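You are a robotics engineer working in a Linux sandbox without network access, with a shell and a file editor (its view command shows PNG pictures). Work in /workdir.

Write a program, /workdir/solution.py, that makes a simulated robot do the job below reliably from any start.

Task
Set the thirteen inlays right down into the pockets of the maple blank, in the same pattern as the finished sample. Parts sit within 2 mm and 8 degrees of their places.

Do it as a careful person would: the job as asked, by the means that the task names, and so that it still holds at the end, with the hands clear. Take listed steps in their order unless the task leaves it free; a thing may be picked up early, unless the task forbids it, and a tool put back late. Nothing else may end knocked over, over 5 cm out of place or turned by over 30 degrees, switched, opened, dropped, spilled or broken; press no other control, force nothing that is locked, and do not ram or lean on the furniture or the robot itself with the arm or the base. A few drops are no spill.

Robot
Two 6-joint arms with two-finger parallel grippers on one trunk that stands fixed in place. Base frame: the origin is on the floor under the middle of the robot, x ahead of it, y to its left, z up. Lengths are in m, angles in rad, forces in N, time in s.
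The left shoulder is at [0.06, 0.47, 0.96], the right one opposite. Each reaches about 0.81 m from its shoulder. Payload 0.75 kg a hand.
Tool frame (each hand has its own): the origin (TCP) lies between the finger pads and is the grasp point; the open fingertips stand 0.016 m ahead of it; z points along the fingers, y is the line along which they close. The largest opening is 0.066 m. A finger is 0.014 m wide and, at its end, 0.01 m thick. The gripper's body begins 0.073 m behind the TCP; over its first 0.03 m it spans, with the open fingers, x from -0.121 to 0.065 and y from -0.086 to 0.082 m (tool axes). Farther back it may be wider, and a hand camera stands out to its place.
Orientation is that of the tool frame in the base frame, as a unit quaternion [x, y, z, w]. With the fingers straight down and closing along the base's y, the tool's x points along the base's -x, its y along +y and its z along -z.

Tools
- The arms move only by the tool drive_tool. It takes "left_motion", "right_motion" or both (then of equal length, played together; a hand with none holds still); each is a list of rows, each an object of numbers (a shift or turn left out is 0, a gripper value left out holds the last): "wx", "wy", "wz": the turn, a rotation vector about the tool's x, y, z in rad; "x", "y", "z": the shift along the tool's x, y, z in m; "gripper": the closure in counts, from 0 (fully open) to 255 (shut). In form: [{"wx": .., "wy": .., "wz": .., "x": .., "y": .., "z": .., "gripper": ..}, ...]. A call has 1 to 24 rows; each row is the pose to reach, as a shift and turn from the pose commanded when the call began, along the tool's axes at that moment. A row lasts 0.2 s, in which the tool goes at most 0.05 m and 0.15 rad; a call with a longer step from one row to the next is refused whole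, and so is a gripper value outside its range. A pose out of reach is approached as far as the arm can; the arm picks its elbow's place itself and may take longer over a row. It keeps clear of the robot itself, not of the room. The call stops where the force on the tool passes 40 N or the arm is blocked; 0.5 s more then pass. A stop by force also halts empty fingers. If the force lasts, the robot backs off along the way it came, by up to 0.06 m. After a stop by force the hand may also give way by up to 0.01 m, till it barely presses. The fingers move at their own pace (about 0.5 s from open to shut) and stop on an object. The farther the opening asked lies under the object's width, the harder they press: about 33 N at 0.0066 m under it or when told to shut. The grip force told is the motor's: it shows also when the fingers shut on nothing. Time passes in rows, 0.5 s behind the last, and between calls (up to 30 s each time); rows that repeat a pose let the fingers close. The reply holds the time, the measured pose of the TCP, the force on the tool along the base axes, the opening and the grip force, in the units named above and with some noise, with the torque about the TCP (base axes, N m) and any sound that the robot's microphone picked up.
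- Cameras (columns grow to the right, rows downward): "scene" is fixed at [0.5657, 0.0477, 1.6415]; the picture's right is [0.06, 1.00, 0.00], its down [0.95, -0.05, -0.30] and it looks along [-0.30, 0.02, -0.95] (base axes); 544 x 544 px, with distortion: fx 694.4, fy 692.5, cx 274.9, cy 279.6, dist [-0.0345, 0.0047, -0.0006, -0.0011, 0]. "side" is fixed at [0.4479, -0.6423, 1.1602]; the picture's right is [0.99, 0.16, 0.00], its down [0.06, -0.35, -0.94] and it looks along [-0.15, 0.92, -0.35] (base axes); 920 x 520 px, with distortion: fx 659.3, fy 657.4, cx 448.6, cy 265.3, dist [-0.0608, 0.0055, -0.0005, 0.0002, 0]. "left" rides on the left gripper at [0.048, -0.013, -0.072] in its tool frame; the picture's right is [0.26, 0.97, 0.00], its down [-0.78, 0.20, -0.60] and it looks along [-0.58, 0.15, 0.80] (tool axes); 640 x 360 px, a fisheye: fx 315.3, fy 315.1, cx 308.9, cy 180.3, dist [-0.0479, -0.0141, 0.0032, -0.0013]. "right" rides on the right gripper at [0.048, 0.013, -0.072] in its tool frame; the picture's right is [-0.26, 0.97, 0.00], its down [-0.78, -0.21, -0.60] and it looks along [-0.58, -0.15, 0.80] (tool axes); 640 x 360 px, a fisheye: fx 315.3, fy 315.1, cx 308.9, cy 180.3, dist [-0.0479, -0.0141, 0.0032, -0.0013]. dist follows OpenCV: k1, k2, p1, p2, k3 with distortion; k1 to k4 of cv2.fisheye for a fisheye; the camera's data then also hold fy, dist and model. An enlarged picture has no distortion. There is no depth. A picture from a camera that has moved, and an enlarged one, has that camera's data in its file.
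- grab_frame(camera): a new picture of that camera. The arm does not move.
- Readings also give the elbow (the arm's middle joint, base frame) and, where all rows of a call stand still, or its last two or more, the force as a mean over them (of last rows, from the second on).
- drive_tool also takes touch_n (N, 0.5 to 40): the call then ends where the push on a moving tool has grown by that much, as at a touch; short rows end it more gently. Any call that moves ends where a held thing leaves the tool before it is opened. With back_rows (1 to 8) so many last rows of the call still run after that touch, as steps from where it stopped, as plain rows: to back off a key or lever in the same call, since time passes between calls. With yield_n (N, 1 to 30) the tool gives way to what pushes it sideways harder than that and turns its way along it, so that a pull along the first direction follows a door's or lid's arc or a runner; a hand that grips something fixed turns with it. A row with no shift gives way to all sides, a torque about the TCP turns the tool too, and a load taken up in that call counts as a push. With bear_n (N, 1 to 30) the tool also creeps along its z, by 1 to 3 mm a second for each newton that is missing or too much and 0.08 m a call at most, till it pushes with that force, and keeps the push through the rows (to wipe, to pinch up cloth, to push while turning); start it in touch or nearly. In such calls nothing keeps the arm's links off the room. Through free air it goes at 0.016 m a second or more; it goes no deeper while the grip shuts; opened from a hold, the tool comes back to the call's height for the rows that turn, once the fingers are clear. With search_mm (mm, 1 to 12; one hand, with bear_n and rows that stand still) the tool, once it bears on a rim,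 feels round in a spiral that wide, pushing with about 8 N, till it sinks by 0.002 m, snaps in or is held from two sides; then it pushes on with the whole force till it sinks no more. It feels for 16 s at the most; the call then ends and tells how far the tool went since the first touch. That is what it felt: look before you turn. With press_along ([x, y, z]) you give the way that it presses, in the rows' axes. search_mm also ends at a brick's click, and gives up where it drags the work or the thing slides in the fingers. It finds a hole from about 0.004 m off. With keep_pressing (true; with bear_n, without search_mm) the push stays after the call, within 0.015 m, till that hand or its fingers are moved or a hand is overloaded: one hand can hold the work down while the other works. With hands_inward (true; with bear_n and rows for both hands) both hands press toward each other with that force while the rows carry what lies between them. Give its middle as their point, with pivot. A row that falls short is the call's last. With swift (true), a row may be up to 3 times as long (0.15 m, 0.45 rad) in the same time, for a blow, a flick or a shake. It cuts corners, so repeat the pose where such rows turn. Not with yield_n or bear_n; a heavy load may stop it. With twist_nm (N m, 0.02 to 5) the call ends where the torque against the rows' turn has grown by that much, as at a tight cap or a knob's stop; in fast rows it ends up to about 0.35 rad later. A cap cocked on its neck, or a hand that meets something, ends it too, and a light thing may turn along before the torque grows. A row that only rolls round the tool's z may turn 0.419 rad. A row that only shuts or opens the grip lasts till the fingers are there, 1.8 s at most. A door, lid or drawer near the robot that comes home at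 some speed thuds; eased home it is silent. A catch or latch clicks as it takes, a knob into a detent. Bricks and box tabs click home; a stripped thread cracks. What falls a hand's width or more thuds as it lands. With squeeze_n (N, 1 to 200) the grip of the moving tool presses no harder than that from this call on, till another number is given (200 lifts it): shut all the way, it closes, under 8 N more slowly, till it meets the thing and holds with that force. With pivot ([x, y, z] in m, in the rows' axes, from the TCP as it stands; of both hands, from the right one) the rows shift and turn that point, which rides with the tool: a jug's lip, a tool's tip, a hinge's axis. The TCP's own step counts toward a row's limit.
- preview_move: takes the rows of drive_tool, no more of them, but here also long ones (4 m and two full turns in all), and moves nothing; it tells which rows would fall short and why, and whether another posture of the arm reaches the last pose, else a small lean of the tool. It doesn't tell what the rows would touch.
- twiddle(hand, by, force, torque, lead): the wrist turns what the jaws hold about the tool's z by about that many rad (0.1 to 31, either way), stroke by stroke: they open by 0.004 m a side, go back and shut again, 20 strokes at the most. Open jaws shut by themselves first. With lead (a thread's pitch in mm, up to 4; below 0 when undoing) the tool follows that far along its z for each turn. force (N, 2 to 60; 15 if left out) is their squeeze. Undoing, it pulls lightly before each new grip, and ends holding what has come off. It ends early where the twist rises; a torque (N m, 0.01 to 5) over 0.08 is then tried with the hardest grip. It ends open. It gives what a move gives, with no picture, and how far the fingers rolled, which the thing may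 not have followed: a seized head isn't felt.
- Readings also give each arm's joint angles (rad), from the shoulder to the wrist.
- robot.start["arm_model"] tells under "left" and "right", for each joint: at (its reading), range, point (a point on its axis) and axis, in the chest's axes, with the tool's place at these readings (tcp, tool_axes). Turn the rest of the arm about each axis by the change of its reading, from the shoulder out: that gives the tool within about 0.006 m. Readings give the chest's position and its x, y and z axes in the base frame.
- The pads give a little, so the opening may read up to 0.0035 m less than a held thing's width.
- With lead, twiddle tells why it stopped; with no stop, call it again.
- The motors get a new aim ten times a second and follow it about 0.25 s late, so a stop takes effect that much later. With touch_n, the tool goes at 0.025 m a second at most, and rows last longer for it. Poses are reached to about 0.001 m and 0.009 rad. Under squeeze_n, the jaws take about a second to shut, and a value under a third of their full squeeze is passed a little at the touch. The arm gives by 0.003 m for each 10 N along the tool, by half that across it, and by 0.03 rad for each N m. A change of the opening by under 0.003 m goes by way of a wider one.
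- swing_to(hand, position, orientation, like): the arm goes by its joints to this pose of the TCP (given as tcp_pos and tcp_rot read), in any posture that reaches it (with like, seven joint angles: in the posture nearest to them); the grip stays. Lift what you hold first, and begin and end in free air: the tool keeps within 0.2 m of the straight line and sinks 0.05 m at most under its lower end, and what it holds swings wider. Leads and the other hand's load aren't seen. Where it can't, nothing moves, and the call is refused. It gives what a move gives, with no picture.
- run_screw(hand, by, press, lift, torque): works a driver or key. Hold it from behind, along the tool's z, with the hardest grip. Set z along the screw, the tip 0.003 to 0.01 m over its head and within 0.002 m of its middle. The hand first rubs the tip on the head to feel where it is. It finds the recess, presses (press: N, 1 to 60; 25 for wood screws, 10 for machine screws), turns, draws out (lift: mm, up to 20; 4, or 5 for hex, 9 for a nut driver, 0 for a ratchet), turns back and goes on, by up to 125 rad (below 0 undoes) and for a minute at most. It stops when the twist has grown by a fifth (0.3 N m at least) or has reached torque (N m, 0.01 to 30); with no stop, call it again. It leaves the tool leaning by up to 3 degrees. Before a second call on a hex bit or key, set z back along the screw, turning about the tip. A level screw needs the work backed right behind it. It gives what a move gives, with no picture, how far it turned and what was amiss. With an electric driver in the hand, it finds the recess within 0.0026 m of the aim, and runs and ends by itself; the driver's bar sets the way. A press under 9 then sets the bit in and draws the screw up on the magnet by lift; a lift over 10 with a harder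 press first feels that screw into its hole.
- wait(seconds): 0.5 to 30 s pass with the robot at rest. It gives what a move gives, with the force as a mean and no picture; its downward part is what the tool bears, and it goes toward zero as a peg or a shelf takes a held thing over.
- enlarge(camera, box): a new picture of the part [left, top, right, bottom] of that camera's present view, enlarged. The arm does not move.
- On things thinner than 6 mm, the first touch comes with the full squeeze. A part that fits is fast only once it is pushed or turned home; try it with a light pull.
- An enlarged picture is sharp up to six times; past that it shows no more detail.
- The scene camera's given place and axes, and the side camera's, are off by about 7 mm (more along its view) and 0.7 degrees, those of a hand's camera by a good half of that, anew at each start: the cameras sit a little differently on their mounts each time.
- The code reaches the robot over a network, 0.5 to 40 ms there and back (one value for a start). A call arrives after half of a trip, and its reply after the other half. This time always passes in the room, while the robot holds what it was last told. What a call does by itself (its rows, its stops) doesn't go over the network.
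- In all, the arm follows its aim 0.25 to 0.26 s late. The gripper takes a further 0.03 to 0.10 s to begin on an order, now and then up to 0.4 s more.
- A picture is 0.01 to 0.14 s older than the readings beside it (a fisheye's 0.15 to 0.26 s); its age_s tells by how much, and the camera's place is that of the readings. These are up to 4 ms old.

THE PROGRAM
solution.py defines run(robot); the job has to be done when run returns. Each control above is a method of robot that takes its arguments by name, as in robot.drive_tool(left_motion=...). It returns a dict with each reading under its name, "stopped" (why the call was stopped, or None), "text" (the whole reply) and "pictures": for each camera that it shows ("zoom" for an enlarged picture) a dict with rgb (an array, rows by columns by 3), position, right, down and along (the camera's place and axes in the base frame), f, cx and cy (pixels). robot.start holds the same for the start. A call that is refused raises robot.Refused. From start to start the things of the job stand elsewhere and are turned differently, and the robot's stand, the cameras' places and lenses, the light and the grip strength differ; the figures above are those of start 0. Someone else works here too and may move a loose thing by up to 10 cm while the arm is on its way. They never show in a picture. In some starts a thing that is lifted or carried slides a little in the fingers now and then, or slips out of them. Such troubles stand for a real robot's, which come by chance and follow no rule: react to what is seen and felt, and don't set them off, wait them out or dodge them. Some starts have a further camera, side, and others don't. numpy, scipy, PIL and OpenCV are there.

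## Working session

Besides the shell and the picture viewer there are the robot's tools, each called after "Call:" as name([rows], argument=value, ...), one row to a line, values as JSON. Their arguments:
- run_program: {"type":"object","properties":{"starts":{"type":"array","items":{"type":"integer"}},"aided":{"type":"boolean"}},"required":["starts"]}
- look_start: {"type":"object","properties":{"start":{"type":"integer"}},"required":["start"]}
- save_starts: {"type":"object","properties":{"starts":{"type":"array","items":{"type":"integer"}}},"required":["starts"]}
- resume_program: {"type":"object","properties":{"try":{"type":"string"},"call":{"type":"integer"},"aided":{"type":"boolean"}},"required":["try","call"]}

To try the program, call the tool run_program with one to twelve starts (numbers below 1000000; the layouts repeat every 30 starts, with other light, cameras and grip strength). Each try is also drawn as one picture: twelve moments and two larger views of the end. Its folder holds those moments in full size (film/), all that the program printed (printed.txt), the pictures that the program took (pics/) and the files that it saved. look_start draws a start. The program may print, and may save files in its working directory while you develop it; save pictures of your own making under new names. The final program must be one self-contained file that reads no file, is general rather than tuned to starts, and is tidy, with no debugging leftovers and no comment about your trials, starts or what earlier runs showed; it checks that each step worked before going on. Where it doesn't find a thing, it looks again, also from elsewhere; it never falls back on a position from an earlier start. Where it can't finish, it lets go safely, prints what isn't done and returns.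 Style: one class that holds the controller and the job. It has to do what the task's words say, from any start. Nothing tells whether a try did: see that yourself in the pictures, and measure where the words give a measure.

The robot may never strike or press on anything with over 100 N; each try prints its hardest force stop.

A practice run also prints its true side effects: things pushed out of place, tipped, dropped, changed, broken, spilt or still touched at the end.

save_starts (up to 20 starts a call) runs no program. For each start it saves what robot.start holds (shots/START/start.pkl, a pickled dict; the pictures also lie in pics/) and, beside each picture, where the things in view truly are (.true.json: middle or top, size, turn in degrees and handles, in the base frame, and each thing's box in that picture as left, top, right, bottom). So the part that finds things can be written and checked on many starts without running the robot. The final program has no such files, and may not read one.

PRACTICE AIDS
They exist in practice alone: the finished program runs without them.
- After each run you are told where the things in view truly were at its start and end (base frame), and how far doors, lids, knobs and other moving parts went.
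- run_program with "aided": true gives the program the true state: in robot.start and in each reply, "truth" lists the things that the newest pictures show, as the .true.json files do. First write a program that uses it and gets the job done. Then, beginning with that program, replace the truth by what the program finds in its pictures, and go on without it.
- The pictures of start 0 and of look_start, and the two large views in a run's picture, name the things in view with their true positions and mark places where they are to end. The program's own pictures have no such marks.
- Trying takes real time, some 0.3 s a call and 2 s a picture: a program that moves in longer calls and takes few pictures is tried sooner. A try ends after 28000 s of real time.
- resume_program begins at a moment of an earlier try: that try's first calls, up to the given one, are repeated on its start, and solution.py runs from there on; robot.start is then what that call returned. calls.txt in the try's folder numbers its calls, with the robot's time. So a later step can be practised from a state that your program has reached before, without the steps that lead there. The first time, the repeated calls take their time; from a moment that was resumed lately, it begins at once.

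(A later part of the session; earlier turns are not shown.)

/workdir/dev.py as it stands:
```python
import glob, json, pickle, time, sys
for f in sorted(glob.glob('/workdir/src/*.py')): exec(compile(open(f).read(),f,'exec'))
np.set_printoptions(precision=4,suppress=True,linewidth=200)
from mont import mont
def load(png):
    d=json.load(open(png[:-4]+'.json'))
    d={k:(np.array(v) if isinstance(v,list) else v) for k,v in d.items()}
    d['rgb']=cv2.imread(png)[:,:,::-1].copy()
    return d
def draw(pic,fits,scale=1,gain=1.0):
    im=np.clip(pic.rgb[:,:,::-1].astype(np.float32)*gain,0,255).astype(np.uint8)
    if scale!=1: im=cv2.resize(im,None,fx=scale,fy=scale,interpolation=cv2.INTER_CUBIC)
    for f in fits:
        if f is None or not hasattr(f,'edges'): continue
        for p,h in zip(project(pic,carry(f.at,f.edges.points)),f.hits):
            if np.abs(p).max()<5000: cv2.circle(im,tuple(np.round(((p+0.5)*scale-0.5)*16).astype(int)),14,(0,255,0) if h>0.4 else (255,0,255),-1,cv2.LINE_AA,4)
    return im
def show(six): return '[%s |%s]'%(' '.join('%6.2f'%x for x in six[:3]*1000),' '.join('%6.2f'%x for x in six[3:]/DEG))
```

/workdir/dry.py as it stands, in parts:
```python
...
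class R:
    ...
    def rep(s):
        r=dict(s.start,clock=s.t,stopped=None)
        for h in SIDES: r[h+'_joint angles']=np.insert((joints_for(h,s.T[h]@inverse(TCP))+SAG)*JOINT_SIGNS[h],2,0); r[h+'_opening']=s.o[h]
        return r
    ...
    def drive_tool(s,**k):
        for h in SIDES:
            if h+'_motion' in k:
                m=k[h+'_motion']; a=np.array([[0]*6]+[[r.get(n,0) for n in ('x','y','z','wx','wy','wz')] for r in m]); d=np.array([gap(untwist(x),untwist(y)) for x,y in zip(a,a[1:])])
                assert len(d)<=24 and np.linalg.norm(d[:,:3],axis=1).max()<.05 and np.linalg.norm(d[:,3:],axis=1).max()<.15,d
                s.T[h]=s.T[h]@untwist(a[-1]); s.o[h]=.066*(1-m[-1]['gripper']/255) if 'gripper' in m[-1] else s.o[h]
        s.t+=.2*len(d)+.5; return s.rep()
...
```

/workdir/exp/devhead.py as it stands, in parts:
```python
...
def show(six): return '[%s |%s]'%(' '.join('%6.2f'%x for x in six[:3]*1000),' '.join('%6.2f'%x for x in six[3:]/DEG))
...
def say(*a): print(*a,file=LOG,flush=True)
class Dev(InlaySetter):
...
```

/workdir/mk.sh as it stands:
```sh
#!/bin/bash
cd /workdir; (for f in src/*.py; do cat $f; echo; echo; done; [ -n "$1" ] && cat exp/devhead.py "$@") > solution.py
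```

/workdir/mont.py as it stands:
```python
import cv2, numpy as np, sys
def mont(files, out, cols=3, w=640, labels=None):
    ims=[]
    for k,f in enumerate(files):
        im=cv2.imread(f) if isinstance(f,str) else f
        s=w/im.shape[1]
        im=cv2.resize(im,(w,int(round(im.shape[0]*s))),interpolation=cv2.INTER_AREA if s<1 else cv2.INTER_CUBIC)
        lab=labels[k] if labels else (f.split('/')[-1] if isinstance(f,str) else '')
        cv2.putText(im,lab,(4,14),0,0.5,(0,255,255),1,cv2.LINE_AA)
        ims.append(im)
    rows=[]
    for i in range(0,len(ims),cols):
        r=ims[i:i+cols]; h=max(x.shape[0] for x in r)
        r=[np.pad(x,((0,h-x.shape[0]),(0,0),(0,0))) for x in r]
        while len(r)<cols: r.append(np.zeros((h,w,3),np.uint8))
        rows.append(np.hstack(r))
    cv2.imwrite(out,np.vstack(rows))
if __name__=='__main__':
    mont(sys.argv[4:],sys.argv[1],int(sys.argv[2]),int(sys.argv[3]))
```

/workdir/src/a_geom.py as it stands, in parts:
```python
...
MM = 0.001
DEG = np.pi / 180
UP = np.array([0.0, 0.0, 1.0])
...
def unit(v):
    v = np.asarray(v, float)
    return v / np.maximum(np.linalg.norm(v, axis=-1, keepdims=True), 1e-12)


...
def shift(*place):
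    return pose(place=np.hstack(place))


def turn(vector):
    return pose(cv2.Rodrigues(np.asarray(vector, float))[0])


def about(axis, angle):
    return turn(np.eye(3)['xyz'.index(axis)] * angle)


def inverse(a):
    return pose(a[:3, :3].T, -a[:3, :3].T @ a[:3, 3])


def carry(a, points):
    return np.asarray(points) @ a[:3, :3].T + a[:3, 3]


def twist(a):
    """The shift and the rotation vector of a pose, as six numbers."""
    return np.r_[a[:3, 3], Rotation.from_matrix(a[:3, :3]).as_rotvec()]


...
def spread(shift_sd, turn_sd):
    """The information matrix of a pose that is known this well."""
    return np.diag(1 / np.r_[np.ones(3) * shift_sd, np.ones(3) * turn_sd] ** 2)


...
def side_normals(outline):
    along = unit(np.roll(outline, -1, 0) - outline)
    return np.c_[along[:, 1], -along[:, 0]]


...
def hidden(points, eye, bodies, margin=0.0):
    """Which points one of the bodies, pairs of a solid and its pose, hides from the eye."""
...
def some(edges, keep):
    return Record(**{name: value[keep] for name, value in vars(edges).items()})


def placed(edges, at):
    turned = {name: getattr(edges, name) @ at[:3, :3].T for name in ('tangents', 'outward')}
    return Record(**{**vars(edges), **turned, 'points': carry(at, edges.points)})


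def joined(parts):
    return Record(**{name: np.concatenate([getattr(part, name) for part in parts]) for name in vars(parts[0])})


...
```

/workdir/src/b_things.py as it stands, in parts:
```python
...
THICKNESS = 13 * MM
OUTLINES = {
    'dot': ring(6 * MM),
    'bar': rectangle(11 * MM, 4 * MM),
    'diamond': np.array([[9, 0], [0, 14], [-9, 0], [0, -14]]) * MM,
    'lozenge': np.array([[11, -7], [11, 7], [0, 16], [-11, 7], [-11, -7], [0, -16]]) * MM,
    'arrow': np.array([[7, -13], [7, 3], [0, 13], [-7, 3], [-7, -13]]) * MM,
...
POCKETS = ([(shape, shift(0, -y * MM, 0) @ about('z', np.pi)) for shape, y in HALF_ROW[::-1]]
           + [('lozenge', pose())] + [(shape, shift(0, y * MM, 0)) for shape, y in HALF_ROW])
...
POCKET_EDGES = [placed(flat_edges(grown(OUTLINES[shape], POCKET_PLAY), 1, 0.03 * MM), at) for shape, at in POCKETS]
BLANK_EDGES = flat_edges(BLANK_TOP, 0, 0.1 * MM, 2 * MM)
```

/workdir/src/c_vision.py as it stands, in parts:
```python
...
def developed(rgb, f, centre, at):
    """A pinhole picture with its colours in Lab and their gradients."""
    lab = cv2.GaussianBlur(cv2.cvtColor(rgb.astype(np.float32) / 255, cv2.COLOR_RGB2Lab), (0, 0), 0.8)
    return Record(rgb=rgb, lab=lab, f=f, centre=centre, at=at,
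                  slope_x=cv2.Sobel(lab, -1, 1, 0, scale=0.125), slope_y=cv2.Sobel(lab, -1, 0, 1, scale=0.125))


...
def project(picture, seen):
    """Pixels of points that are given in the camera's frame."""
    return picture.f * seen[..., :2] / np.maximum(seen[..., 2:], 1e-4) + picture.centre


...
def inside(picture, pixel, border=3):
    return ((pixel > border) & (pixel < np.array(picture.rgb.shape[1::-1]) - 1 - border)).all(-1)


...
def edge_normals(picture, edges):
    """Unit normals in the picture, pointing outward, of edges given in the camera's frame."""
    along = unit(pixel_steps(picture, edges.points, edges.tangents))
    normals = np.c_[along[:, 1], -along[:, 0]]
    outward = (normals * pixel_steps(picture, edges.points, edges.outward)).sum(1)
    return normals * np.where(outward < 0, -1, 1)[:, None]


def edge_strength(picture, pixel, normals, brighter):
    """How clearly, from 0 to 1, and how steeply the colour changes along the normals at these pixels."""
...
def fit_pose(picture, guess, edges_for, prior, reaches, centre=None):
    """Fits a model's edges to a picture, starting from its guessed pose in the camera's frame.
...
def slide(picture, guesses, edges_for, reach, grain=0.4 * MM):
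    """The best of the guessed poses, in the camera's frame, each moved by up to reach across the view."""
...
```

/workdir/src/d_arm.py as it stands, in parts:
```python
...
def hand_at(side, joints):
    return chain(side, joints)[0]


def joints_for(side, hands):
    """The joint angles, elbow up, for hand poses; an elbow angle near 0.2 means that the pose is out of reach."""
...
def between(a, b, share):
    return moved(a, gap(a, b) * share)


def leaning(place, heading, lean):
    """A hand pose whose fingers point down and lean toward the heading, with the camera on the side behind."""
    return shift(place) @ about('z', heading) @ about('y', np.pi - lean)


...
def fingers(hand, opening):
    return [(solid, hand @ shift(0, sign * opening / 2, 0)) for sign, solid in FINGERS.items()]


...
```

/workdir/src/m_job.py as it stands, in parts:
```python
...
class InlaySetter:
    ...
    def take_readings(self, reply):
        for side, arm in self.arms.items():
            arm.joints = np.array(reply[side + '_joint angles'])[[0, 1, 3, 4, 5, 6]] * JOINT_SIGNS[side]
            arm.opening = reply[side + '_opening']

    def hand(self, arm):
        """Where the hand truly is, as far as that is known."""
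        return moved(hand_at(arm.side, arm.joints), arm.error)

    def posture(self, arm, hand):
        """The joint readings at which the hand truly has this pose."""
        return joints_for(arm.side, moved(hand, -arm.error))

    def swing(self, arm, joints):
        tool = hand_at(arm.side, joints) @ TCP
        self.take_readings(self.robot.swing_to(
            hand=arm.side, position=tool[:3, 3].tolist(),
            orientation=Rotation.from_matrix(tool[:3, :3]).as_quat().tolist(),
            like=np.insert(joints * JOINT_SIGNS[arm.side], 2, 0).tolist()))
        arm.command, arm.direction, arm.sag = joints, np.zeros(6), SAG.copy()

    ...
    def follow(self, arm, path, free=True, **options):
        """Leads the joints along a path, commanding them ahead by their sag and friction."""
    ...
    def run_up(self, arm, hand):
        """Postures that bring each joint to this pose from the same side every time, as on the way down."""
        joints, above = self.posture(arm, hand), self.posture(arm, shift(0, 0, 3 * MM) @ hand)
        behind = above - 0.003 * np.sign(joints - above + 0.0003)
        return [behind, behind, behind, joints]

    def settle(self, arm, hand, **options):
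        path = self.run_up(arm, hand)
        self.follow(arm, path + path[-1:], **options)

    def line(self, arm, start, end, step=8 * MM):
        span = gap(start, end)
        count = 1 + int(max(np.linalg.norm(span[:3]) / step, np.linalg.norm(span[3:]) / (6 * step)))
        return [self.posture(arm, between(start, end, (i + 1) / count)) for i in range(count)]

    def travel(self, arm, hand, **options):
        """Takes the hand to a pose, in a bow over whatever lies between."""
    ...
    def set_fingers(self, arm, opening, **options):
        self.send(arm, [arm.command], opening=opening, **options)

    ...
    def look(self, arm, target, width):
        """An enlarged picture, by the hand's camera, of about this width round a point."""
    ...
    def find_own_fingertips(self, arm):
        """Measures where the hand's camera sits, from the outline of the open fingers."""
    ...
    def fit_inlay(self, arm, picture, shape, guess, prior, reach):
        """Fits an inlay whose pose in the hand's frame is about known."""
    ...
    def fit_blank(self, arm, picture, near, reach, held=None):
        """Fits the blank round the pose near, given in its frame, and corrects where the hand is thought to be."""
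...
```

```bash
cd /workdir && cat > exp/e7.py <<'EOF'
def tilt_path(shape,head,scale=1.0,press=8,push=10):
    """poses of the inlay's bottom middle in the pocket's frame"""
    back=-np.array([np.cos(head),np.sin(head)]); O=OUTLINES[shape]
    if shape=='dot': c=back*6*MM; u=back; g=u*0.25; off=u*3.5*MM
    else:
        i=np.argmax(unit(O)@back); c=O[i]; E=np.array([O[i-1]-c,O[(i+1)%len(O)]-c])
        g=np.linalg.solve(E,-np.ones(2)*2.2*MM); N=side_normals(O)[[i-1,i]]; off=np.linalg.solve(N,np.ones(2)*3*MM); u=unit(N.sum(0))
    w=np.cross(UP,np.r_[g,0])*scale
    def at(xy,z,t): return shift(c+xy,z*MM)@turn(w*t)@shift(-c,0)
    return [at(-off,2,1),at(-off,-3,1),at(-off,-press*.7,1),at(u*push*MM,-press,1),at(u*push*MM,-press-2,.5),at(u*push*MM*.7,-press-4,0),at(0*u,-press-6,0)],np.degrees(np.linalg.norm(w))
def run(robot):
    j=Dev(robot); arm=j.arms['left']; j.blank=shift(0.553,0.035,0.788); rng=np.random.default_rng(0)
    j.swing(j.arms['right'],joints_for('right',leaning([0.25,-0.40,1.0],0,0)))
    j.swing(arm,joints_for('left',leaning([0.45,0.14,0.9],0,0.3)))
    j.find_own_fingertips(arm)
    for shape,place,yaw,k,head,lean,width in [('bar',[0.473,0.009,0.7535],-100,10,0,0.4,8),('dot',[0.428,0.087,0.7535],0,11,-0.5,0.2,12),('arrow',[0.491,0.116,0.7535],1,12,-np.pi/2,0.2,14)]:
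        T=shift(place)@about('z',yaw*DEG); R=lambda d:np.array([d,d,d if shape!='dot' else .1])*DEG
        G=leaning([0,0,(-1+5*abs(np.sin(lean)))*MM],head,lean)
        if shape=='arrow': G=shift(0,-3*MM,0)@G
        say(shape,'pick q',joints_for('left',T@G),'put q',joints_for('left',j.blank@POCKETS[k][1]@G))
        j.travel(arm,shift(0,0,.03)@T@G,opening=(width+14)*MM)
        for it in range(6):
            reach=12 if it==0 else 3
            p=j.look(arm,T[:3,3],0.05 if reach>5 else 0.04)
            f=j.fit_inlay(arm,p,shape,inverse(j.hand(arm))@T,spread(reach*MM,R(5)),reach*MM)
            T=j.hand(arm)@f.in_hand; off=twist(inverse(T@G)@j.hand(arm))
            if it>0 and (np.abs(off[:3])<[.0015,.003,.0012]).all(): break
            H=shift(0,0,(10 if it==0 else 0)*MM)@T@G; j.settle(arm,H)
        j.set_fingers(arm,0,squeeze_n=25); say('grip',it,arm.opening,j.reply['left_gripper_force'])
        H=j.hand(arm); j.follow(arm,j.line(arm,H,shift(0,0,.03)@H))
        held=f.in_hand; P=j.blank@POCKETS[k][1]
        def hand_for(B): return P@B@shift(0,0,THICKNESS/2)@inverse(held)
        def see(refit,wide=False):
            nonlocal held
            p=j.look(arm,P[:3,3]+[0,0,.005],0.1 if wide else 0.07); d=np.zeros(6)
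            if refit:
                f=j.fit_inlay(arm,p,shape,held,spread(1.5*MM,R(3)),3*MM if wide else 0); d=twist(inverse(held)@f.in_hand); held=f.in_hand
            j.fit_blank(arm,p,POCKETS[k][1],12*MM if wide else 5*MM,(shape,held))
            return twist(inverse(P)@j.hand(arm)@held@shift(0,0,-THICKNESS/2)),d
        def dense(Bs,n): 
            out=[]
            for a,b,m in zip(Bs,Bs[1:],n): out+=[j.posture(arm,hand_for(between(a,b,(i+1)/m))) for i in range(m)]
            return out
        j.travel(arm,hand_for(shift(0,0,.015))); see(True,True)
        for strat in ['plain','tilt','raster','search']*4:
            try:
                j.settle(arm,hand_for(shift(0,0,.004))); e0,d=see(True)
                if strat=='plain': j.follow(arm,j.run_up(arm,hand_for(shift(0,0,.003)))+dense([shift(0,0,.003),shift(0,0,-.01)],[6]),free=False)
                if strat=='tilt':
                    Bs,ang=tilt_path(shape,head); j.follow(arm,j.run_up(arm,hand_for(shift(0,0,.003)@Bs[0]))[2:]); j.follow(arm,j.run_up(arm,hand_for(Bs[0]))+dense(Bs,[2,2,5,3,3,2]),free=False)
                if strat=='raster':
                    Bs=[shift(0,0,.003),shift(0,0,-.003)]+[shift(r*np.cos(a),r*np.sin(a),-.004) for a,r in zip(np.arange(36)*np.pi/3,np.linspace(.002,.007,36))]+[shift(0,0,-.01)]
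                    j.follow(arm,j.run_up(arm,hand_for(Bs[0]))+dense(Bs,[3]+[1]*37),free=False)
                if strat=='search':
                    down=(hand_at('left',arm.command)[:3,:3].T@[0,0,-1]).tolist()
                    r=robot.drive_tool(left_motion=[{}]*4,bear_n=4,search_mm=4,press_along=down); j.take_readings(r); say('   ',r['stopped'],[l for l in r['text'].split('\n') if not l.startswith(('left','right','chest'))])
                    arm.command=arm.joints-arm.sag; 
                e1,_=see(False); say('RES',shape,strat,'hover',show(e0),'slip',show(d),'end',show(e1),j.reply['left_ft_force'],arm.opening)
                H=j.hand(arm)
                if strat=='search':
                    up=hand_at('left',arm.command)[:3,:3].T@[0,0,1]; j.take_readings(robot.drive_tool(left_motion=[dict(zip('xyz',(up*h).tolist())) for h in np.linspace(.01,.08,8)])); j.swing(arm,j.posture(arm,shift(0,0,.05)@H)); j.settle(arm,hand_for(shift(0,0,.015))); see(True,True)
                else: j.follow(arm,j.line(arm,H,shift(0,0,.012)@H,3*MM))
            except Mishap as m: say('MISHAP',m); return
        j.travel(arm,shift(0,0,.02)@T@inverse(held)); j.settle(arm,shift(0,0,-.001)@T@inverse(held)); j.set_fingers(arm,(width+10)*MM); H=j.hand(arm); j.follow(arm,j.line(arm,H,shift(0,0,.03)@H))
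EOF
./mk.sh exp/e7.py; sed -i "s/r=dict(s.start,clock=s.t,stopped=None)/r=dict(s.start,clock=s.t,stopped=None,text='')/" dry.py; python3 dry.py; grep "pick q" /tmp/dry/log.txt
```

```text
473.90000000000015
bar pick q [-0.7293  1.0529  0.863  -0.3935  1.0418  1.1851] put q [-0.688   0.8336  1.1774  0.3373  0.8437 -0.8771]
dot pick q [-0.8292  0.7505  1.433   0.0923  0.7707 -0.3895] put q [-0.5842  0.8764  1.0536  0.0197  1.0124 -0.0929]
arrow pick q [-0.6361  0.8789  1.1747 -0.1919  0.974   1.0162] put q [-0.485   0.9077  0.9921 -0.1934  1.1545  1.1564]
```

Call:
run_program(starts=[0])

```text
start 0: the program ran to its end; ended at 769 s after 357 calls; force stops 0; side effects: none; picture: runs/012_start0/film.png
truly, at the start (base frame, m): red arrow inlay middle [0.491, 0.116, 0.753], turned -89.0 degrees; black dot inlay middle [0.428, 0.087, 0.753], turned 86.0 degrees; teal bar inlay middle [0.497, -0.043, 0.752], turned 112.0 degrees; purple diamond inlay middle [0.428, -0.069, 0.753], turned 100.0 degrees; black bar inlay middle [0.373, 0.195, 0.746], turned 6.0 degrees; red dot inlay middle [0.473, 0.061, 0.753], turned 91.0 degrees; teal lozenge inlay middle [0.366, 0.012, 0.746], turned -81.0 degrees; red dot inlay middle [0.473, -0.095, 0.753], turned 82.0 degrees; black bar inlay middle [0.379, -0.107, 0.746], turned 77.0 degrees; purple diamond inlay middle [0.391, 0.119, 0.746], turned -174.0 degrees; teal bar inlay middle [0.473, 0.009, 0.753], turned -10.0 degrees; black dot inlay middle [0.415, -0.027, 0.753], turned 159.0 degrees; red arrow inlay middle [0.505, 0.219, 0.747], turned 112.0 degrees; green cue tip middle [0.412, 0.319, 0.761], turned -90.0 degrees; white ferrule middle [0.46, 0.319, 0.759], turned -90.0 degrees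; felt-topped inlay board middle [0.451, 0.035, 0.743], turned -90.0 degrees
truly, at the end (base frame, m): red arrow inlay middle [0.489, 0.118, 0.747], turned -86.0 degrees; black dot inlay middle [0.404, 0.099, 0.753], turned 81.0 degrees; teal bar inlay middle [0.494, -0.043, 0.75], turned 116.0 degrees; purple diamond inlay middle [0.424, -0.071, 0.753], turned 103.0 degrees; black bar inlay middle [0.373, 0.195, 0.746], turned 6.0 degrees; red dot inlay middle [0.462, 0.061, 0.753], turned 94.0 degrees; teal lozenge inlay middle [0.366, 0.012, 0.746], turned -81.0 degrees; red dot inlay middle [0.47, -0.094, 0.753], turned 85.0 degrees; black bar inlay middle [0.379, -0.107, 0.746], turned 77.0 degrees; purple diamond inlay middle [0.382, 0.117, 0.746], turned -174.0 degrees; teal bar inlay middle [0.447, 0.011, 0.753], turned -3.0 degrees; black dot inlay middle [0.409, -0.03, 0.753], turned 163.0 degrees; red arrow inlay middle [0.478, 0.22, 0.747], turned 97.0 degrees; felt-topped inlay board middle [0.441, 0.034, 0.743], turned -87.0 degrees; pocketed maple blank middle [0.533, 0.043, 0.764], turned -83.0 degrees; finished inlay sample middle [0.65, 0.083, 0.774], turned -96.0 degrees
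```

```bash
cd /workdir && d=$(ls -d runs/* | tail -1); grep -v "pic " $d/log.txt | sed 's/  */ /g' | sed -E 's/([0-9]\.[0-9])[0-9]+/\1/g' | cut -c1-260
```

```text
bar pick q [-0.7 1.0 0.8 -0.3 1.0 1.1] put q [-0.6 0.8 1.1 0.3 0.8 -0.8]
grip 3 0.0 23.3
RES bar plain hover [ 0.8 0.3 4.8 | -0.4 -0.1 -0.6] slip [ -0.0 -0.0 0.0 | -0.1 0.0 0.0] end [ 1.1 0.1 -5.0 | -0.1 0.2 0.4] [-1.5, 1.6, 5.8] 0.0
RES bar tilt hover [ -2.4 1.1 1.4 | 0.0 0.0 -0.1] slip [ 0.0 0.0 -0.0 | 0.0 -0.2 0.0] end [ 5.5 1.1 -1.1 | -0.6 -2.0 0.2] [-5.8, 4.4, 8.9] 0.0
RES bar raster hover [ 1.3 2.1 4.7 | -0.1 0.2 -0.0] slip [ 0.1 0.0 -0.0 | -0.1 0.4 -0.1] end [ 1.7 -0.2 -5.0 | 0.3 0.4 -0.1] [-0.9, -0.9, 4.7] 0.0
 stopped in row 4 (left hand): it sank and bears again, or is held from two sides; the commanded pose is now the measured one ['clock: 69.1', 'the left tool went since the first touch: [-0.0, 0.0, -0.0]', 'stopped in row 4 (left hand): it sank and bears again,
RES bar search hover [ 1.2 -0.2 6.9 | -0.4 -0.9 0.1] slip [ -0.2 -0.0 0.1 | 0.1 -0.0 0.0] end [ 1.2 0.1 -4.7 | -1.0 -2.0 -0.0] [0.9, 0.2, 0.7] 0.0
RES bar plain hover [ -1.6 -1.4 5.3 | -0.0 -0.1 -0.4] slip [ -0.1 -0.0 0.1 | -0.2 -0.0 -0.0] end [ 1.5 0.2 -4.9 | -0.3 -0.1 -0.1] [-2.8, 0.0, 5.6] 0.0
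RES bar tilt hover [ 0.2 0.8 6.8 | -0.6 -0.1 0.1] slip [ 0.0 -0.0 0.0 | -0.1 0.1 -0.0] end [ 6.0 -0.8 -1.0 | -0.3 -1.5 0.0] [-5.8, 5.0, 8.4] 0.0
RES bar raster hover [ 1.5 -1.4 9.4 | -0.2 -0.4 -0.0] slip [ 0.1 0.0 -0.0 | 0.1 -0.1 -0.0] end [ 1.6 -0.2 -4.9 | 0.4 0.3 -0.5] [-3.6, 1.2, 7.4] 0.0
 None ['clock: 126.2', 'the left tool went since the first touch: [-0.0, 0.0, -0.0]']
RES bar search hover [ -0.3 -4.3 9.3 | -0.9 -0.6 -0.3] slip [ 0.1 -0.0 -0.1 | -0.3 0.3 -0.1] end [ 1.7 0.1 -5.0 | -0.6 -0.2 -0.5] [0.2, -2.9, 3.0] 0.0
RES bar plain hover [ 1.2 -1.0 6.0 | -0.6 -0.5 -0.7] slip [ 0.1 0.0 -0.1 | -0.1 -0.1 -0.1] end [ 1.3 0.1 -5.1 | -0.0 -0.1 0.2] [-2.7, 0.5, 5.8] 0.0
RES bar tilt hover [ -0.7 1.4 5.7 | -0.7 -0.3 -0.2] slip [ 0.1 0.0 -0.1 | -0.2 -0.0 -0.1] end [ 7.2 -0.9 -1.2 | -0.4 -1.4 -0.0] [-6.4, 5.1, 9.3] 0.0
RES bar raster hover [ 0.1 0.8 8.7 | -0.5 -0.5 0.3] slip [ -0.0 -0.0 0.0 | 0.0 0.1 -0.0] end [ 4.3 -4.9 -0.9 | -0.4 -0.5 -0.2] [3.2, -2.8, 3.9] 0.0
 stopped in row 4 (left hand): it sank and bears again, or is held from two sides; the commanded pose is now the measured one ['clock: 180.2', 'the left tool went since the first touch: [-0.0, 0.0, -0.0]', 'stopped in row 4 (left hand): it sank and bears again
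RES bar search hover [ 0.3 -1.0 7.8 | -0.5 -0.7 0.3] slip [ -0.2 -0.0 0.2 | 0.0 -0.0 0.1] end [ 1.1 0.1 -4.8 | -0.6 -1.3 -0.2] [-0.8, -0.4, 0.9] 0.0
RES bar plain hover [ -0.2 0.2 3.7 | -0.8 -0.7 -0.5] slip [ 0.0 -0.0 -0.0 | -0.5 -0.1 -0.1] end [ 2.1 -3.8 -1.0 | -0.8 -0.1 -0.3] [-1.3, 0.4, 12.2] 0.0
RES bar tilt hover [ 1.2 0.6 4.1 | 0.2 -0.6 0.5] slip [ 0.0 0.0 0.0 | -0.0 -0.1 -0.0] end [ 5.6 1.8 -1.0 | -0.3 -1.2 0.3] [-4.4, 3.2, 7.2] 0.0
RES bar raster hover [ 2.8 0.9 5.1 | 0.0 -0.0 0.3] slip [ -0.0 -0.0 0.1 | 0.1 0.7 0.0] end [ 2.9 -2.9 -0.8 | -0.7 -0.0 -0.6] [3.9, -2.0, 3.5] 0.0
 None ['clock: 238.5', 'the left tool went since the first touch: [0.0, -0.0, 0.0]']
RES bar search hover [ 0.4 0.2 5.6 | -0.7 -0.6 -0.2] slip [ 0.0 0.0 -0.0 | -0.1 0.0 0.0] end [ 1.2 0.0 -4.9 | -0.4 -0.4 0.2] [-4.4, 3.0, 6.5] 0.0
dot pick q [-0.8 0.7 1.4 0.0 0.7 -0.3] put q [-0.5 0.8 1.0 0.0 1.0 -0.0]
grip 5 0.0 22.6
RES dot plain hover [ -0.1 -0.0 2.3 | 1.4 -0.6 0.3] slip [ 0.2 -0.0 -0.6 | 1.3 0.1 -0.0] end [ 0.2 1.3 -4.8 | -0.5 -0.4 0.0] [-1.9, 1.8, 4.9] 0.0
RES dot tilt hover [ -2.8 1.3 3.6 | 3.8 2.8 -0.5] slip [ -0.0 0.3 -1.1 | 3.5 2.9 -0.0] end [ -2.7 0.3 -7.8 | -0.1 0.4 0.5] [-9.1, 4.8, 7.4] 0.0
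RES dot raster hover [ 1.3 -2.5 7.5 | -4.1 -4.7 -0.9] slip [ -0.1 0.8 0.9 | -3.0 -3.6 0.0] end [ 1.9 -4.7 -5.6 | 0.0 -0.2 -0.0] [3.8, -3.0, 2.1] 0.0
 None ['clock: 331.6', 'the left tool went since the first touch: [-0.0, 0.0, -0.0]']
RES dot search hover [ 2.1 -1.5 7.7 | -2.6 -2.4 -0.2] slip [ 0.0 -0.2 0.2 | -1.9 -1.8 0.0] end [ -4.0 1.7 -7.7 | -2.3 -0.8 0.1] [-5.2, 3.2, 6.7] 0.0
RES dot plain hover [ 0.5 -0.3 6.8 | 1.0 0.3 0.2] slip [ -0.1 -0.1 -0.0 | 0.5 0.5 -0.0] end [ 0.8 0.0 -5.8 | -0.0 -0.1 0.2] [-2.8, 1.6, 7.2] 0.0
RES dot tilt hover [ 0.4 2.7 4.8 | 0.1 0.3 -0.0] slip [ -0.1 0.0 -0.0 | 0.1 0.3 0.0] end [ -3.7 -1.9 -6.1 | -0.1 1.1 0.1] [-8.6, 6.4, 6.8] 0.0
RES dot raster hover [ 1.1 -3.1 6.2 | -1.7 -1.1 -0.7] slip [ -0.0 0.3 -0.2 | -1.6 0.2 0.0] end [ 0.8 -2.0 -6.7 | 0.2 0.2 0.0] [5.3, -3.3, 1.1] 0.0
 None ['clock: 388.4', 'the left tool went since the first touch: [0.0, 0.0, -0.0]']
RES dot search hover [ 1.5 -1.4 7.4 | -1.0 0.1 -0.2] slip [ -0.0 0.0 -0.2 | -0.1 1.1 0.0] end [ 4.3 -0.6 -7.6 | -0.7 -0.0 0.2] [-3.3, 3.4, 4.7] 0.0
RES dot plain hover [ -1.1 0.8 3.9 | -1.5 2.9 0.3] slip [ -1.2 -0.1 0.4 | -1.2 4.5 0.0] end [ 0.3 0.4 -8.6 | 0.5 0.5 0.2] [1.3, 1.1, 2.4] 0.0
RES dot tilt hover [ -0.3 -4.5 6.1 | -3.4 -1.5 -1.0] slip [ 0.6 -0.8 -0.2 | -2.5 -0.8 0.0] end [ 2.4 -0.3 -7.7 | 0.3 -0.5 0.2] [-3.9, 2.3, -0.1] 0.0
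RES dot raster hover [ 1.3 -1.2 8.4 | 1.2 -1.3 -0.1] slip [ 0.3 0.9 -0.0 | 1.9 -0.6 0.0] end [ 0.7 -1.6 -7.0 | 0.3 0.2 0.2] [3.1, -2.7, -1.4] 0.0
 None ['clock: 445.1', 'the left tool went since the first touch: [-0.0, 0.0, -0.0]']
RES dot search hover [ 0.8 -0.8 6.0 | 0.7 -0.8 -0.1] slip [ -0.1 0.1 -0.0 | 1.8 0.2 -0.0] end [ -3.3 1.1 -9.6 | 0.4 -0.5 -0.3] [-0.7, 1.3, 5.8] 0.0
RES dot plain hover [ 3.3 0.2 5.5 | -0.1 -1.3 0.7] slip [ 0.0 0.0 0.2 | -0.5 -1.0 -0.0] end [ -0.5 -1.3 -8.6 | -0.1 0.4 -0.1] [-0.2, -1.1, 4.5] 0.0
RES dot tilt hover [ 0.5 -1.9 5.7 | -0.8 -1.3 -0.2] slip [ 0.1 -0.1 -0.1 | -0.2 -0.5 -0.0] end [ 0.9 1.5 -8.8 | 0.6 -0.1 0.4] [-2.1, 1.3, 0.6] 0.0
RES dot raster hover [ 1.2 -0.1 7.8 | -0.0 -1.1 -0.2] slip [ 0.1 0.0 -0.1 | 0.3 -0.2 -0.0] end [ 2.5 -0.0 -6.3 | -0.4 -0.1 0.1] [3.3, -3.2, -0.3] 0.0
 None ['clock: 505.0', 'the left tool went since the first touch: [-0.0, -0.0, -0.0]']
RES dot search hover [ 4.1 0.2 7.3 | -0.3 -0.7 0.0] slip [ 0.2 -0.1 -0.4 | -0.0 -0.1 0.0] end [ 2.0 0.0 -9.5 | 0.3 -0.5 0.9] [-4.0, 4.3, 5.1] 0.0
arrow pick q [-0.6 0.8 1.1 -0.1 0.9 1.0] put q [-0.4 0.9 0.9 -0.1 1.1 1.1]
grip 2 0.0 0.1
RES arrow plain hover [ 0.6 -0.5 1.9 | 0.2 0.5 0.1] slip [ -0.2 -0.8 0.5 | 0.6 0.9 0.1] end [ 1.3 4.7 -5.2 | 2.3 3.4 0.5] [-2.5, 1.6, 3.0] 0.0
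RES arrow tilt hover [ 0.0 1.6 9.8 | -5.2 2.0 -1.1] slip [ -0.2 0.3 -0.0 | 0.1 -0.8 -0.2] end [ 6.2 6.3 -4.1 | -1.5 0.0 0.4] [-4.9, 5.8, 8.3] 0.0
RES arrow raster hover [ -0.5 1.1 3.2 | 0.9 1.8 -1.4] slip [ -0.1 0.7 -0.9 | 0.1 1.4 -0.9] end [ 2.7 -7.5 -4.7 | 0.7 -1.0 -0.2] [4.0, -2.2, 1.9] 0.0
 None ['clock: 586.5', 'the left tool went since the first touch: [-0.0, -0.0, -0.0]']
RES arrow search hover [ 0.6 3.8 8.1 | -1.4 2.4 -0.9] slip [ -0.7 -0.9 0.5 | 0.0 1.4 -0.6] end [ 4.4 1.1 -6.8 | -1.4 2.7 -1.2] [1.1, -4.0, 4.1] 0.0
RES arrow plain hover [ 0.3 -0.6 3.7 | -0.0 1.4 -0.0] slip [ 0.6 0.6 -0.6 | -0.0 1.6 0.2] end [ -5.4 1.6 -4.0 | -0.7 0.9 -0.7] [-2.1, 2.0, 7.3] 0.0
RES arrow tilt hover [ 1.3 -0.1 7.1 | 1.5 0.0 -1.1] slip [ -0.3 0.0 0.1 | 1.3 0.4 -1.2] end [ 5.5 3.7 -4.9 | 0.1 -0.9 0.8] [-5.7, 6.0, 10.0] 0.0
RES arrow raster hover [ 0.5 1.3 5.9 | 0.7 -0.5 -0.4] slip [ -0.3 0.4 0.0 | 1.1 -0.6 -0.4] end [ 1.2 -2.6 -3.0 | 0.3 -0.2 -0.3] [3.3, -1.5, -0.6] 0.0
 None ['clock: 644.4', 'the left tool went since the first touch: [-0.0, 0.0, -0.0]']
RES arrow search hover [ 0.6 1.2 6.3 | 2.8 2.5 -1.2] slip [ -0.8 0.4 0.4 | 3.1 2.8 -1.4] end [ -2.7 8.3 -5.0 | 2.8 1.8 0.7] [9.0, -2.9, 3.2] 0.0
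RES arrow plain hover [ -1.8 1.5 5.1 | -1.0 1.0 -0.4] slip [ -0.3 0.9 0.3 | 0.2 1.0 -0.2] end [ 0.4 1.1 -3.9 | 0.4 0.0 -0.1] [-5.4, 3.3, 10.2] 0.0
RES arrow tilt hover [ -1.4 0.0 5.1 | 2.4 2.0 -3.3] slip [ -1.1 1.3 0.1 | 3.3 1.8 -3.1] end [ 5.8 2.1 -2.8 | -0.7 -0.8 0.3] [-4.7, 4.4, 9.8] 0.0
RES arrow raster hover [ 2.8 -4.1 9.2 | 0.3 -1.6 1.2] slip [ 0.1 -0.8 0.5 | -0.4 -0.8 0.9] end [ 0.3 -2.5 -3.3 | -1.5 -0.4 -0.5] [-0.3, -0.4, 4.7] 0.0
 None ['clock: 699.9', 'the left tool went since the first touch: [-0.0, 0.0, -0.0]']
RES arrow search hover [ 1.5 -1.3 6.6 | 0.0 -2.1 -1.9] slip [ 0.5 0.3 -0.2 | -0.3 -1.7 -1.7] end [ -1.9 1.4 -3.4 | -1.3 -2.6 -0.5] [4.2, 0.0, 5.1] 0.0
RES arrow plain hover [ -2.0 4.2 4.6 | 4.6 3.6 0.6] slip [ -1.4 3.4 1.0 | 4.2 4.0 0.2] end [ 0.3 1.2 -3.9 | -0.0 -0.0 -0.1] [-5.9, 4.7, 10.3] 0.0
RES arrow tilt hover [ -0.4 0.9 5.6 | -0.8 0.1 -2.4] slip [ 0.0 1.0 -0.6 | 0.0 -0.1 -1.9] end [ 5.4 1.8 -2.8 | -1.3 -0.3 0.3] [-6.9, 6.0, 11.2] 0.0
RES arrow raster hover [ -0.2 0.6 4.6 | 1.7 1.1 -0.8] slip [ -1.5 -0.6 0.1 | 1.7 1.1 -1.2] end [ 3.9 -3.1 -2.4 | -0.0 -0.7 0.0] [2.3, -2.9, 2.3] 0.0
 None ['clock: 757.1', 'the left tool went since the first touch: [-0.0, 0.0, -0.0]']
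RES arrow search hover [ -0.0 -2.9 9.6 | 0.8 2.2 -0.0] slip [ -0.6 -0.9 0.9 | 1.2 2.7 -0.0] end [ -5.0 2.4 -3.3 | 0.0 2.6 1.1] [-0.5, 3.8, 5.6] 0.0
```

```bash
cd /workdir && d=runs/012_start0; awk '/pic/{n=$2} /RES|grip/{printf "%s:%s %s %s | ", n,$2,$3,$NF}' $d/log.txt | cut -c1-900; python3 - <<'EOF'
from dev import *
L=open('runs/012_start0/log.txt').read().split('\n'); n=0; R=[]
for l in L:
    if 'pic ' in l: n=int(l.split()[1])
    if l.startswith('RES'): R.append((n,l.split()[1]+' '+l.split()[2]))
S=[(R[0][0]-1,'hover'),R[0],R[1],R[12],(R[16][0]-1,'hover'),R[16],(R[17][0]-1,'hover'),R[17],(R[19][0]-1,'hover'),R[19],(R[32][0]-3,'pick'),(R[32][0]-1,'hover')]
mont([f'runs/012_start0/v{n:03d}.jpg' for n,_ in S],'pics/a.png',4,440,[f'{n} {t}' for n,t in S])
EOF
```

```text
5:3 0.0069 23.3 | 8:bar plain 0.0069 | 10:bar tilt 0.0069 | 12:bar raster 0.0069 | 14:bar search 0.0069 | 17:bar plain 0.0069 | 19:bar tilt 0.0069 | 21:bar raster 0.0069 | 23:bar search 0.0069 | 26:bar plain 0.0069 | 28:bar tilt 0.0069 | 30:bar raster 0.0069 | 32:bar search 0.0069 | 35:bar plain 0.0069 | 37:bar tilt 0.0069 | 39:bar raster 0.0069 | 41:bar search 0.0069 | 48:5 0.0108 22.6 | 51:dot plain 0.0108 | 53:dot tilt 0.0108 | 55:dot raster 0.0108 | 57:dot search 0.0108 | 60:dot plain 0.0108 | 62:dot tilt 0.0108 | 64:dot raster 0.0108 | 66:dot search 0.0108 | 69:dot plain 0.0108 | 71:dot tilt 0.0108 | 73:dot raster 0.0108 | 75:dot search 0.0108 | 78:dot plain 0.0108 | 80:dot tilt 0.0108 | 82:dot raster 0.0108 | 84:dot search 0.0108 | 88:2 0.0 0.1 | 91:arrow plain 0.0 | 93:arrow tilt 0.0001 | 95:arrow raster 0.0 | 97:arrow search 0.0 | 100:arrow plain 0.0004 | 102:arrow tilt 0.0 | 104
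```

View /workdir/pics/a.png

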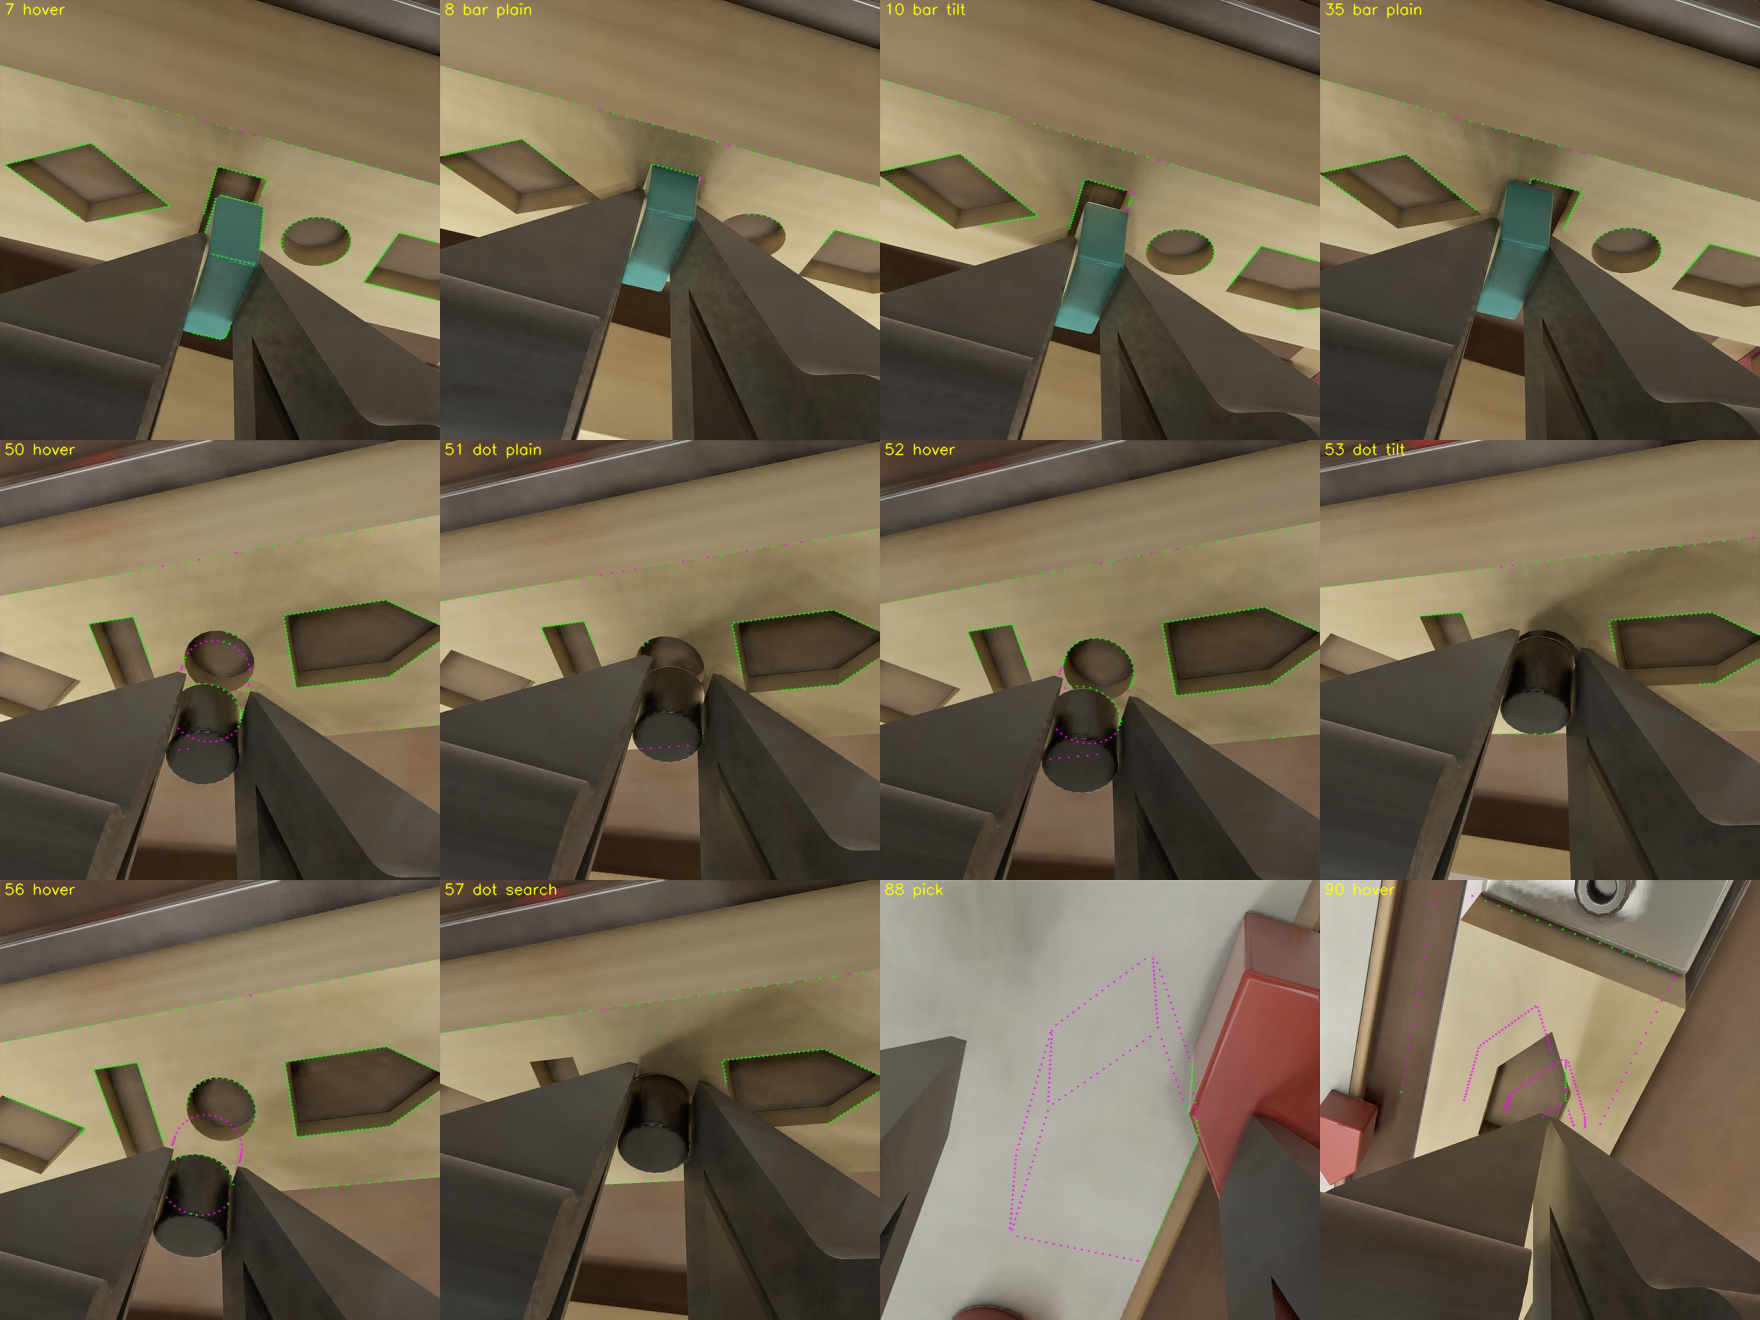

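```bash
cd /workdir && cat >> dev.py <<'EOF'
def kpic(run,n):
    d=pickle.load(open(glob.glob(f'/workdir/runs/{run:03d}_*' if isinstance(run,int) else f'/workdir/runs/{run}')[0]+f'/k{n:03d}.pkl','rb'))
    p=developed(cv2.imdecode(d['rgb'],1),d['f'],d['centre'],d['at']); p.n=n
    return p,Record(**d['arm']),d
EOF
cat > t6.py <<'EOF'
from dev import *
L=open('runs/012_start0/log.txt').read().split('\n'); o=[]
for l in L:
    if 'pic ' in l: n=int(l.split()[1])
    if l.startswith('RES') and n<90:
        p,a,_=kpic(12,n+1); o.append('%s %s (%.1f %.1f %.1f°)'%(l.split()[1][0],l.split()[2],a.error[0]*1e3,a.error[1]*1e3,a.error[5]/DEG))
print(' | '.join(o))
ALL=joined(POCKET_EDGES+[BLANK_EDGES]); B=shift(0.553,0.035,0.788)
res=[]
for n in (6,17,23,28,34):
    p,a,d=kpic(9,n); g=slide(p,[inverse(p.at)@B],lambda T:ALL,5*MM); f=fit_pose(p,g,lambda T:ALL,spread(.005,.03),[2*MM,MM,.5*MM])
    eye=inverse(f.at)[:3,3]; E=joined(POCKET_EDGES); v=unit(eye-E.points); E=some(E,((E.outward*v).sum(1)<-0.25))
    E=some(E,~hidden(carry(f.at,E.points),np.zeros(3),fingers(inverse(a.mount),a.opening),3*MM)); E=some(E,inside(p,project(p,carry(f.at,E.points)),40))
    ds=np.arange(2,9,.1); sc=[]
    for dd in ds:
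        e=placed(E,f.at@shift(0,0,-dd*MM)); sc.append(edge_strength(p,project(p,e.points)[:,None],edge_normals(p,e),e.brighter*0)[1].mean())
    print(n,'depth',ds[np.argmax(sc)].round(1),end='; ')
EOF
python3 t6.py
```

```text
b plain (1.1 2.9 -1.3°) | b tilt (0.1 3.3 -1.6°) | b raster (3.6 2.6 -1.9°) | b search (3.5 2.2 -2.1°) | b plain (5.7 1.3 -2.6°) | b tilt (5.9 1.7 -2.7°) | b raster (8.4 1.7 -3.3°) | b search (8.7 1.5 -3.3°) | b plain (11.4 -0.7 -3.6°) | b tilt (12.8 -0.4 -4.0°) | b raster (12.7 -1.2 -4.2°) | b search (14.3 -1.3 -4.2°) | b plain (15.7 -2.6 -5.1°) | b tilt (16.4 -2.5 -4.8°) | b raster (16.2 -1.7 -4.9°) | b search (15.2 -2.0 -4.3°) | d plain (20.4 -5.8 -4.9°) | d tilt (19.9 -4.9 -4.6°) | d raster (19.5 -6.0 -5.1°) | d search (19.9 -5.0 -5.0°) | d plain (19.6 -5.7 -4.9°) | d tilt (19.0 -5.3 -5.1°) | d raster (19.6 -5.6 -4.9°) | d search (19.5 -5.7 -5.1°) | d plain (20.5 -5.6 -4.6°) | d tilt (20.3 -4.9 -4.5°) | d raster (20.4 -5.3 -4.6°) | d search (21.9 -5.0 -5.2°) | d plain (21.2 -5.6 -5.2°) | d tilt (21.8 -5.1 -5.1°) | d raster (21.8 -6.2 -5.3°) | d search (22.0 -5.1 -5.2°)
6 depth 4.6; 17 depth 5.2; 23 depth 5.0; 28 depth 5.2; 34 depth 5.2; 
```

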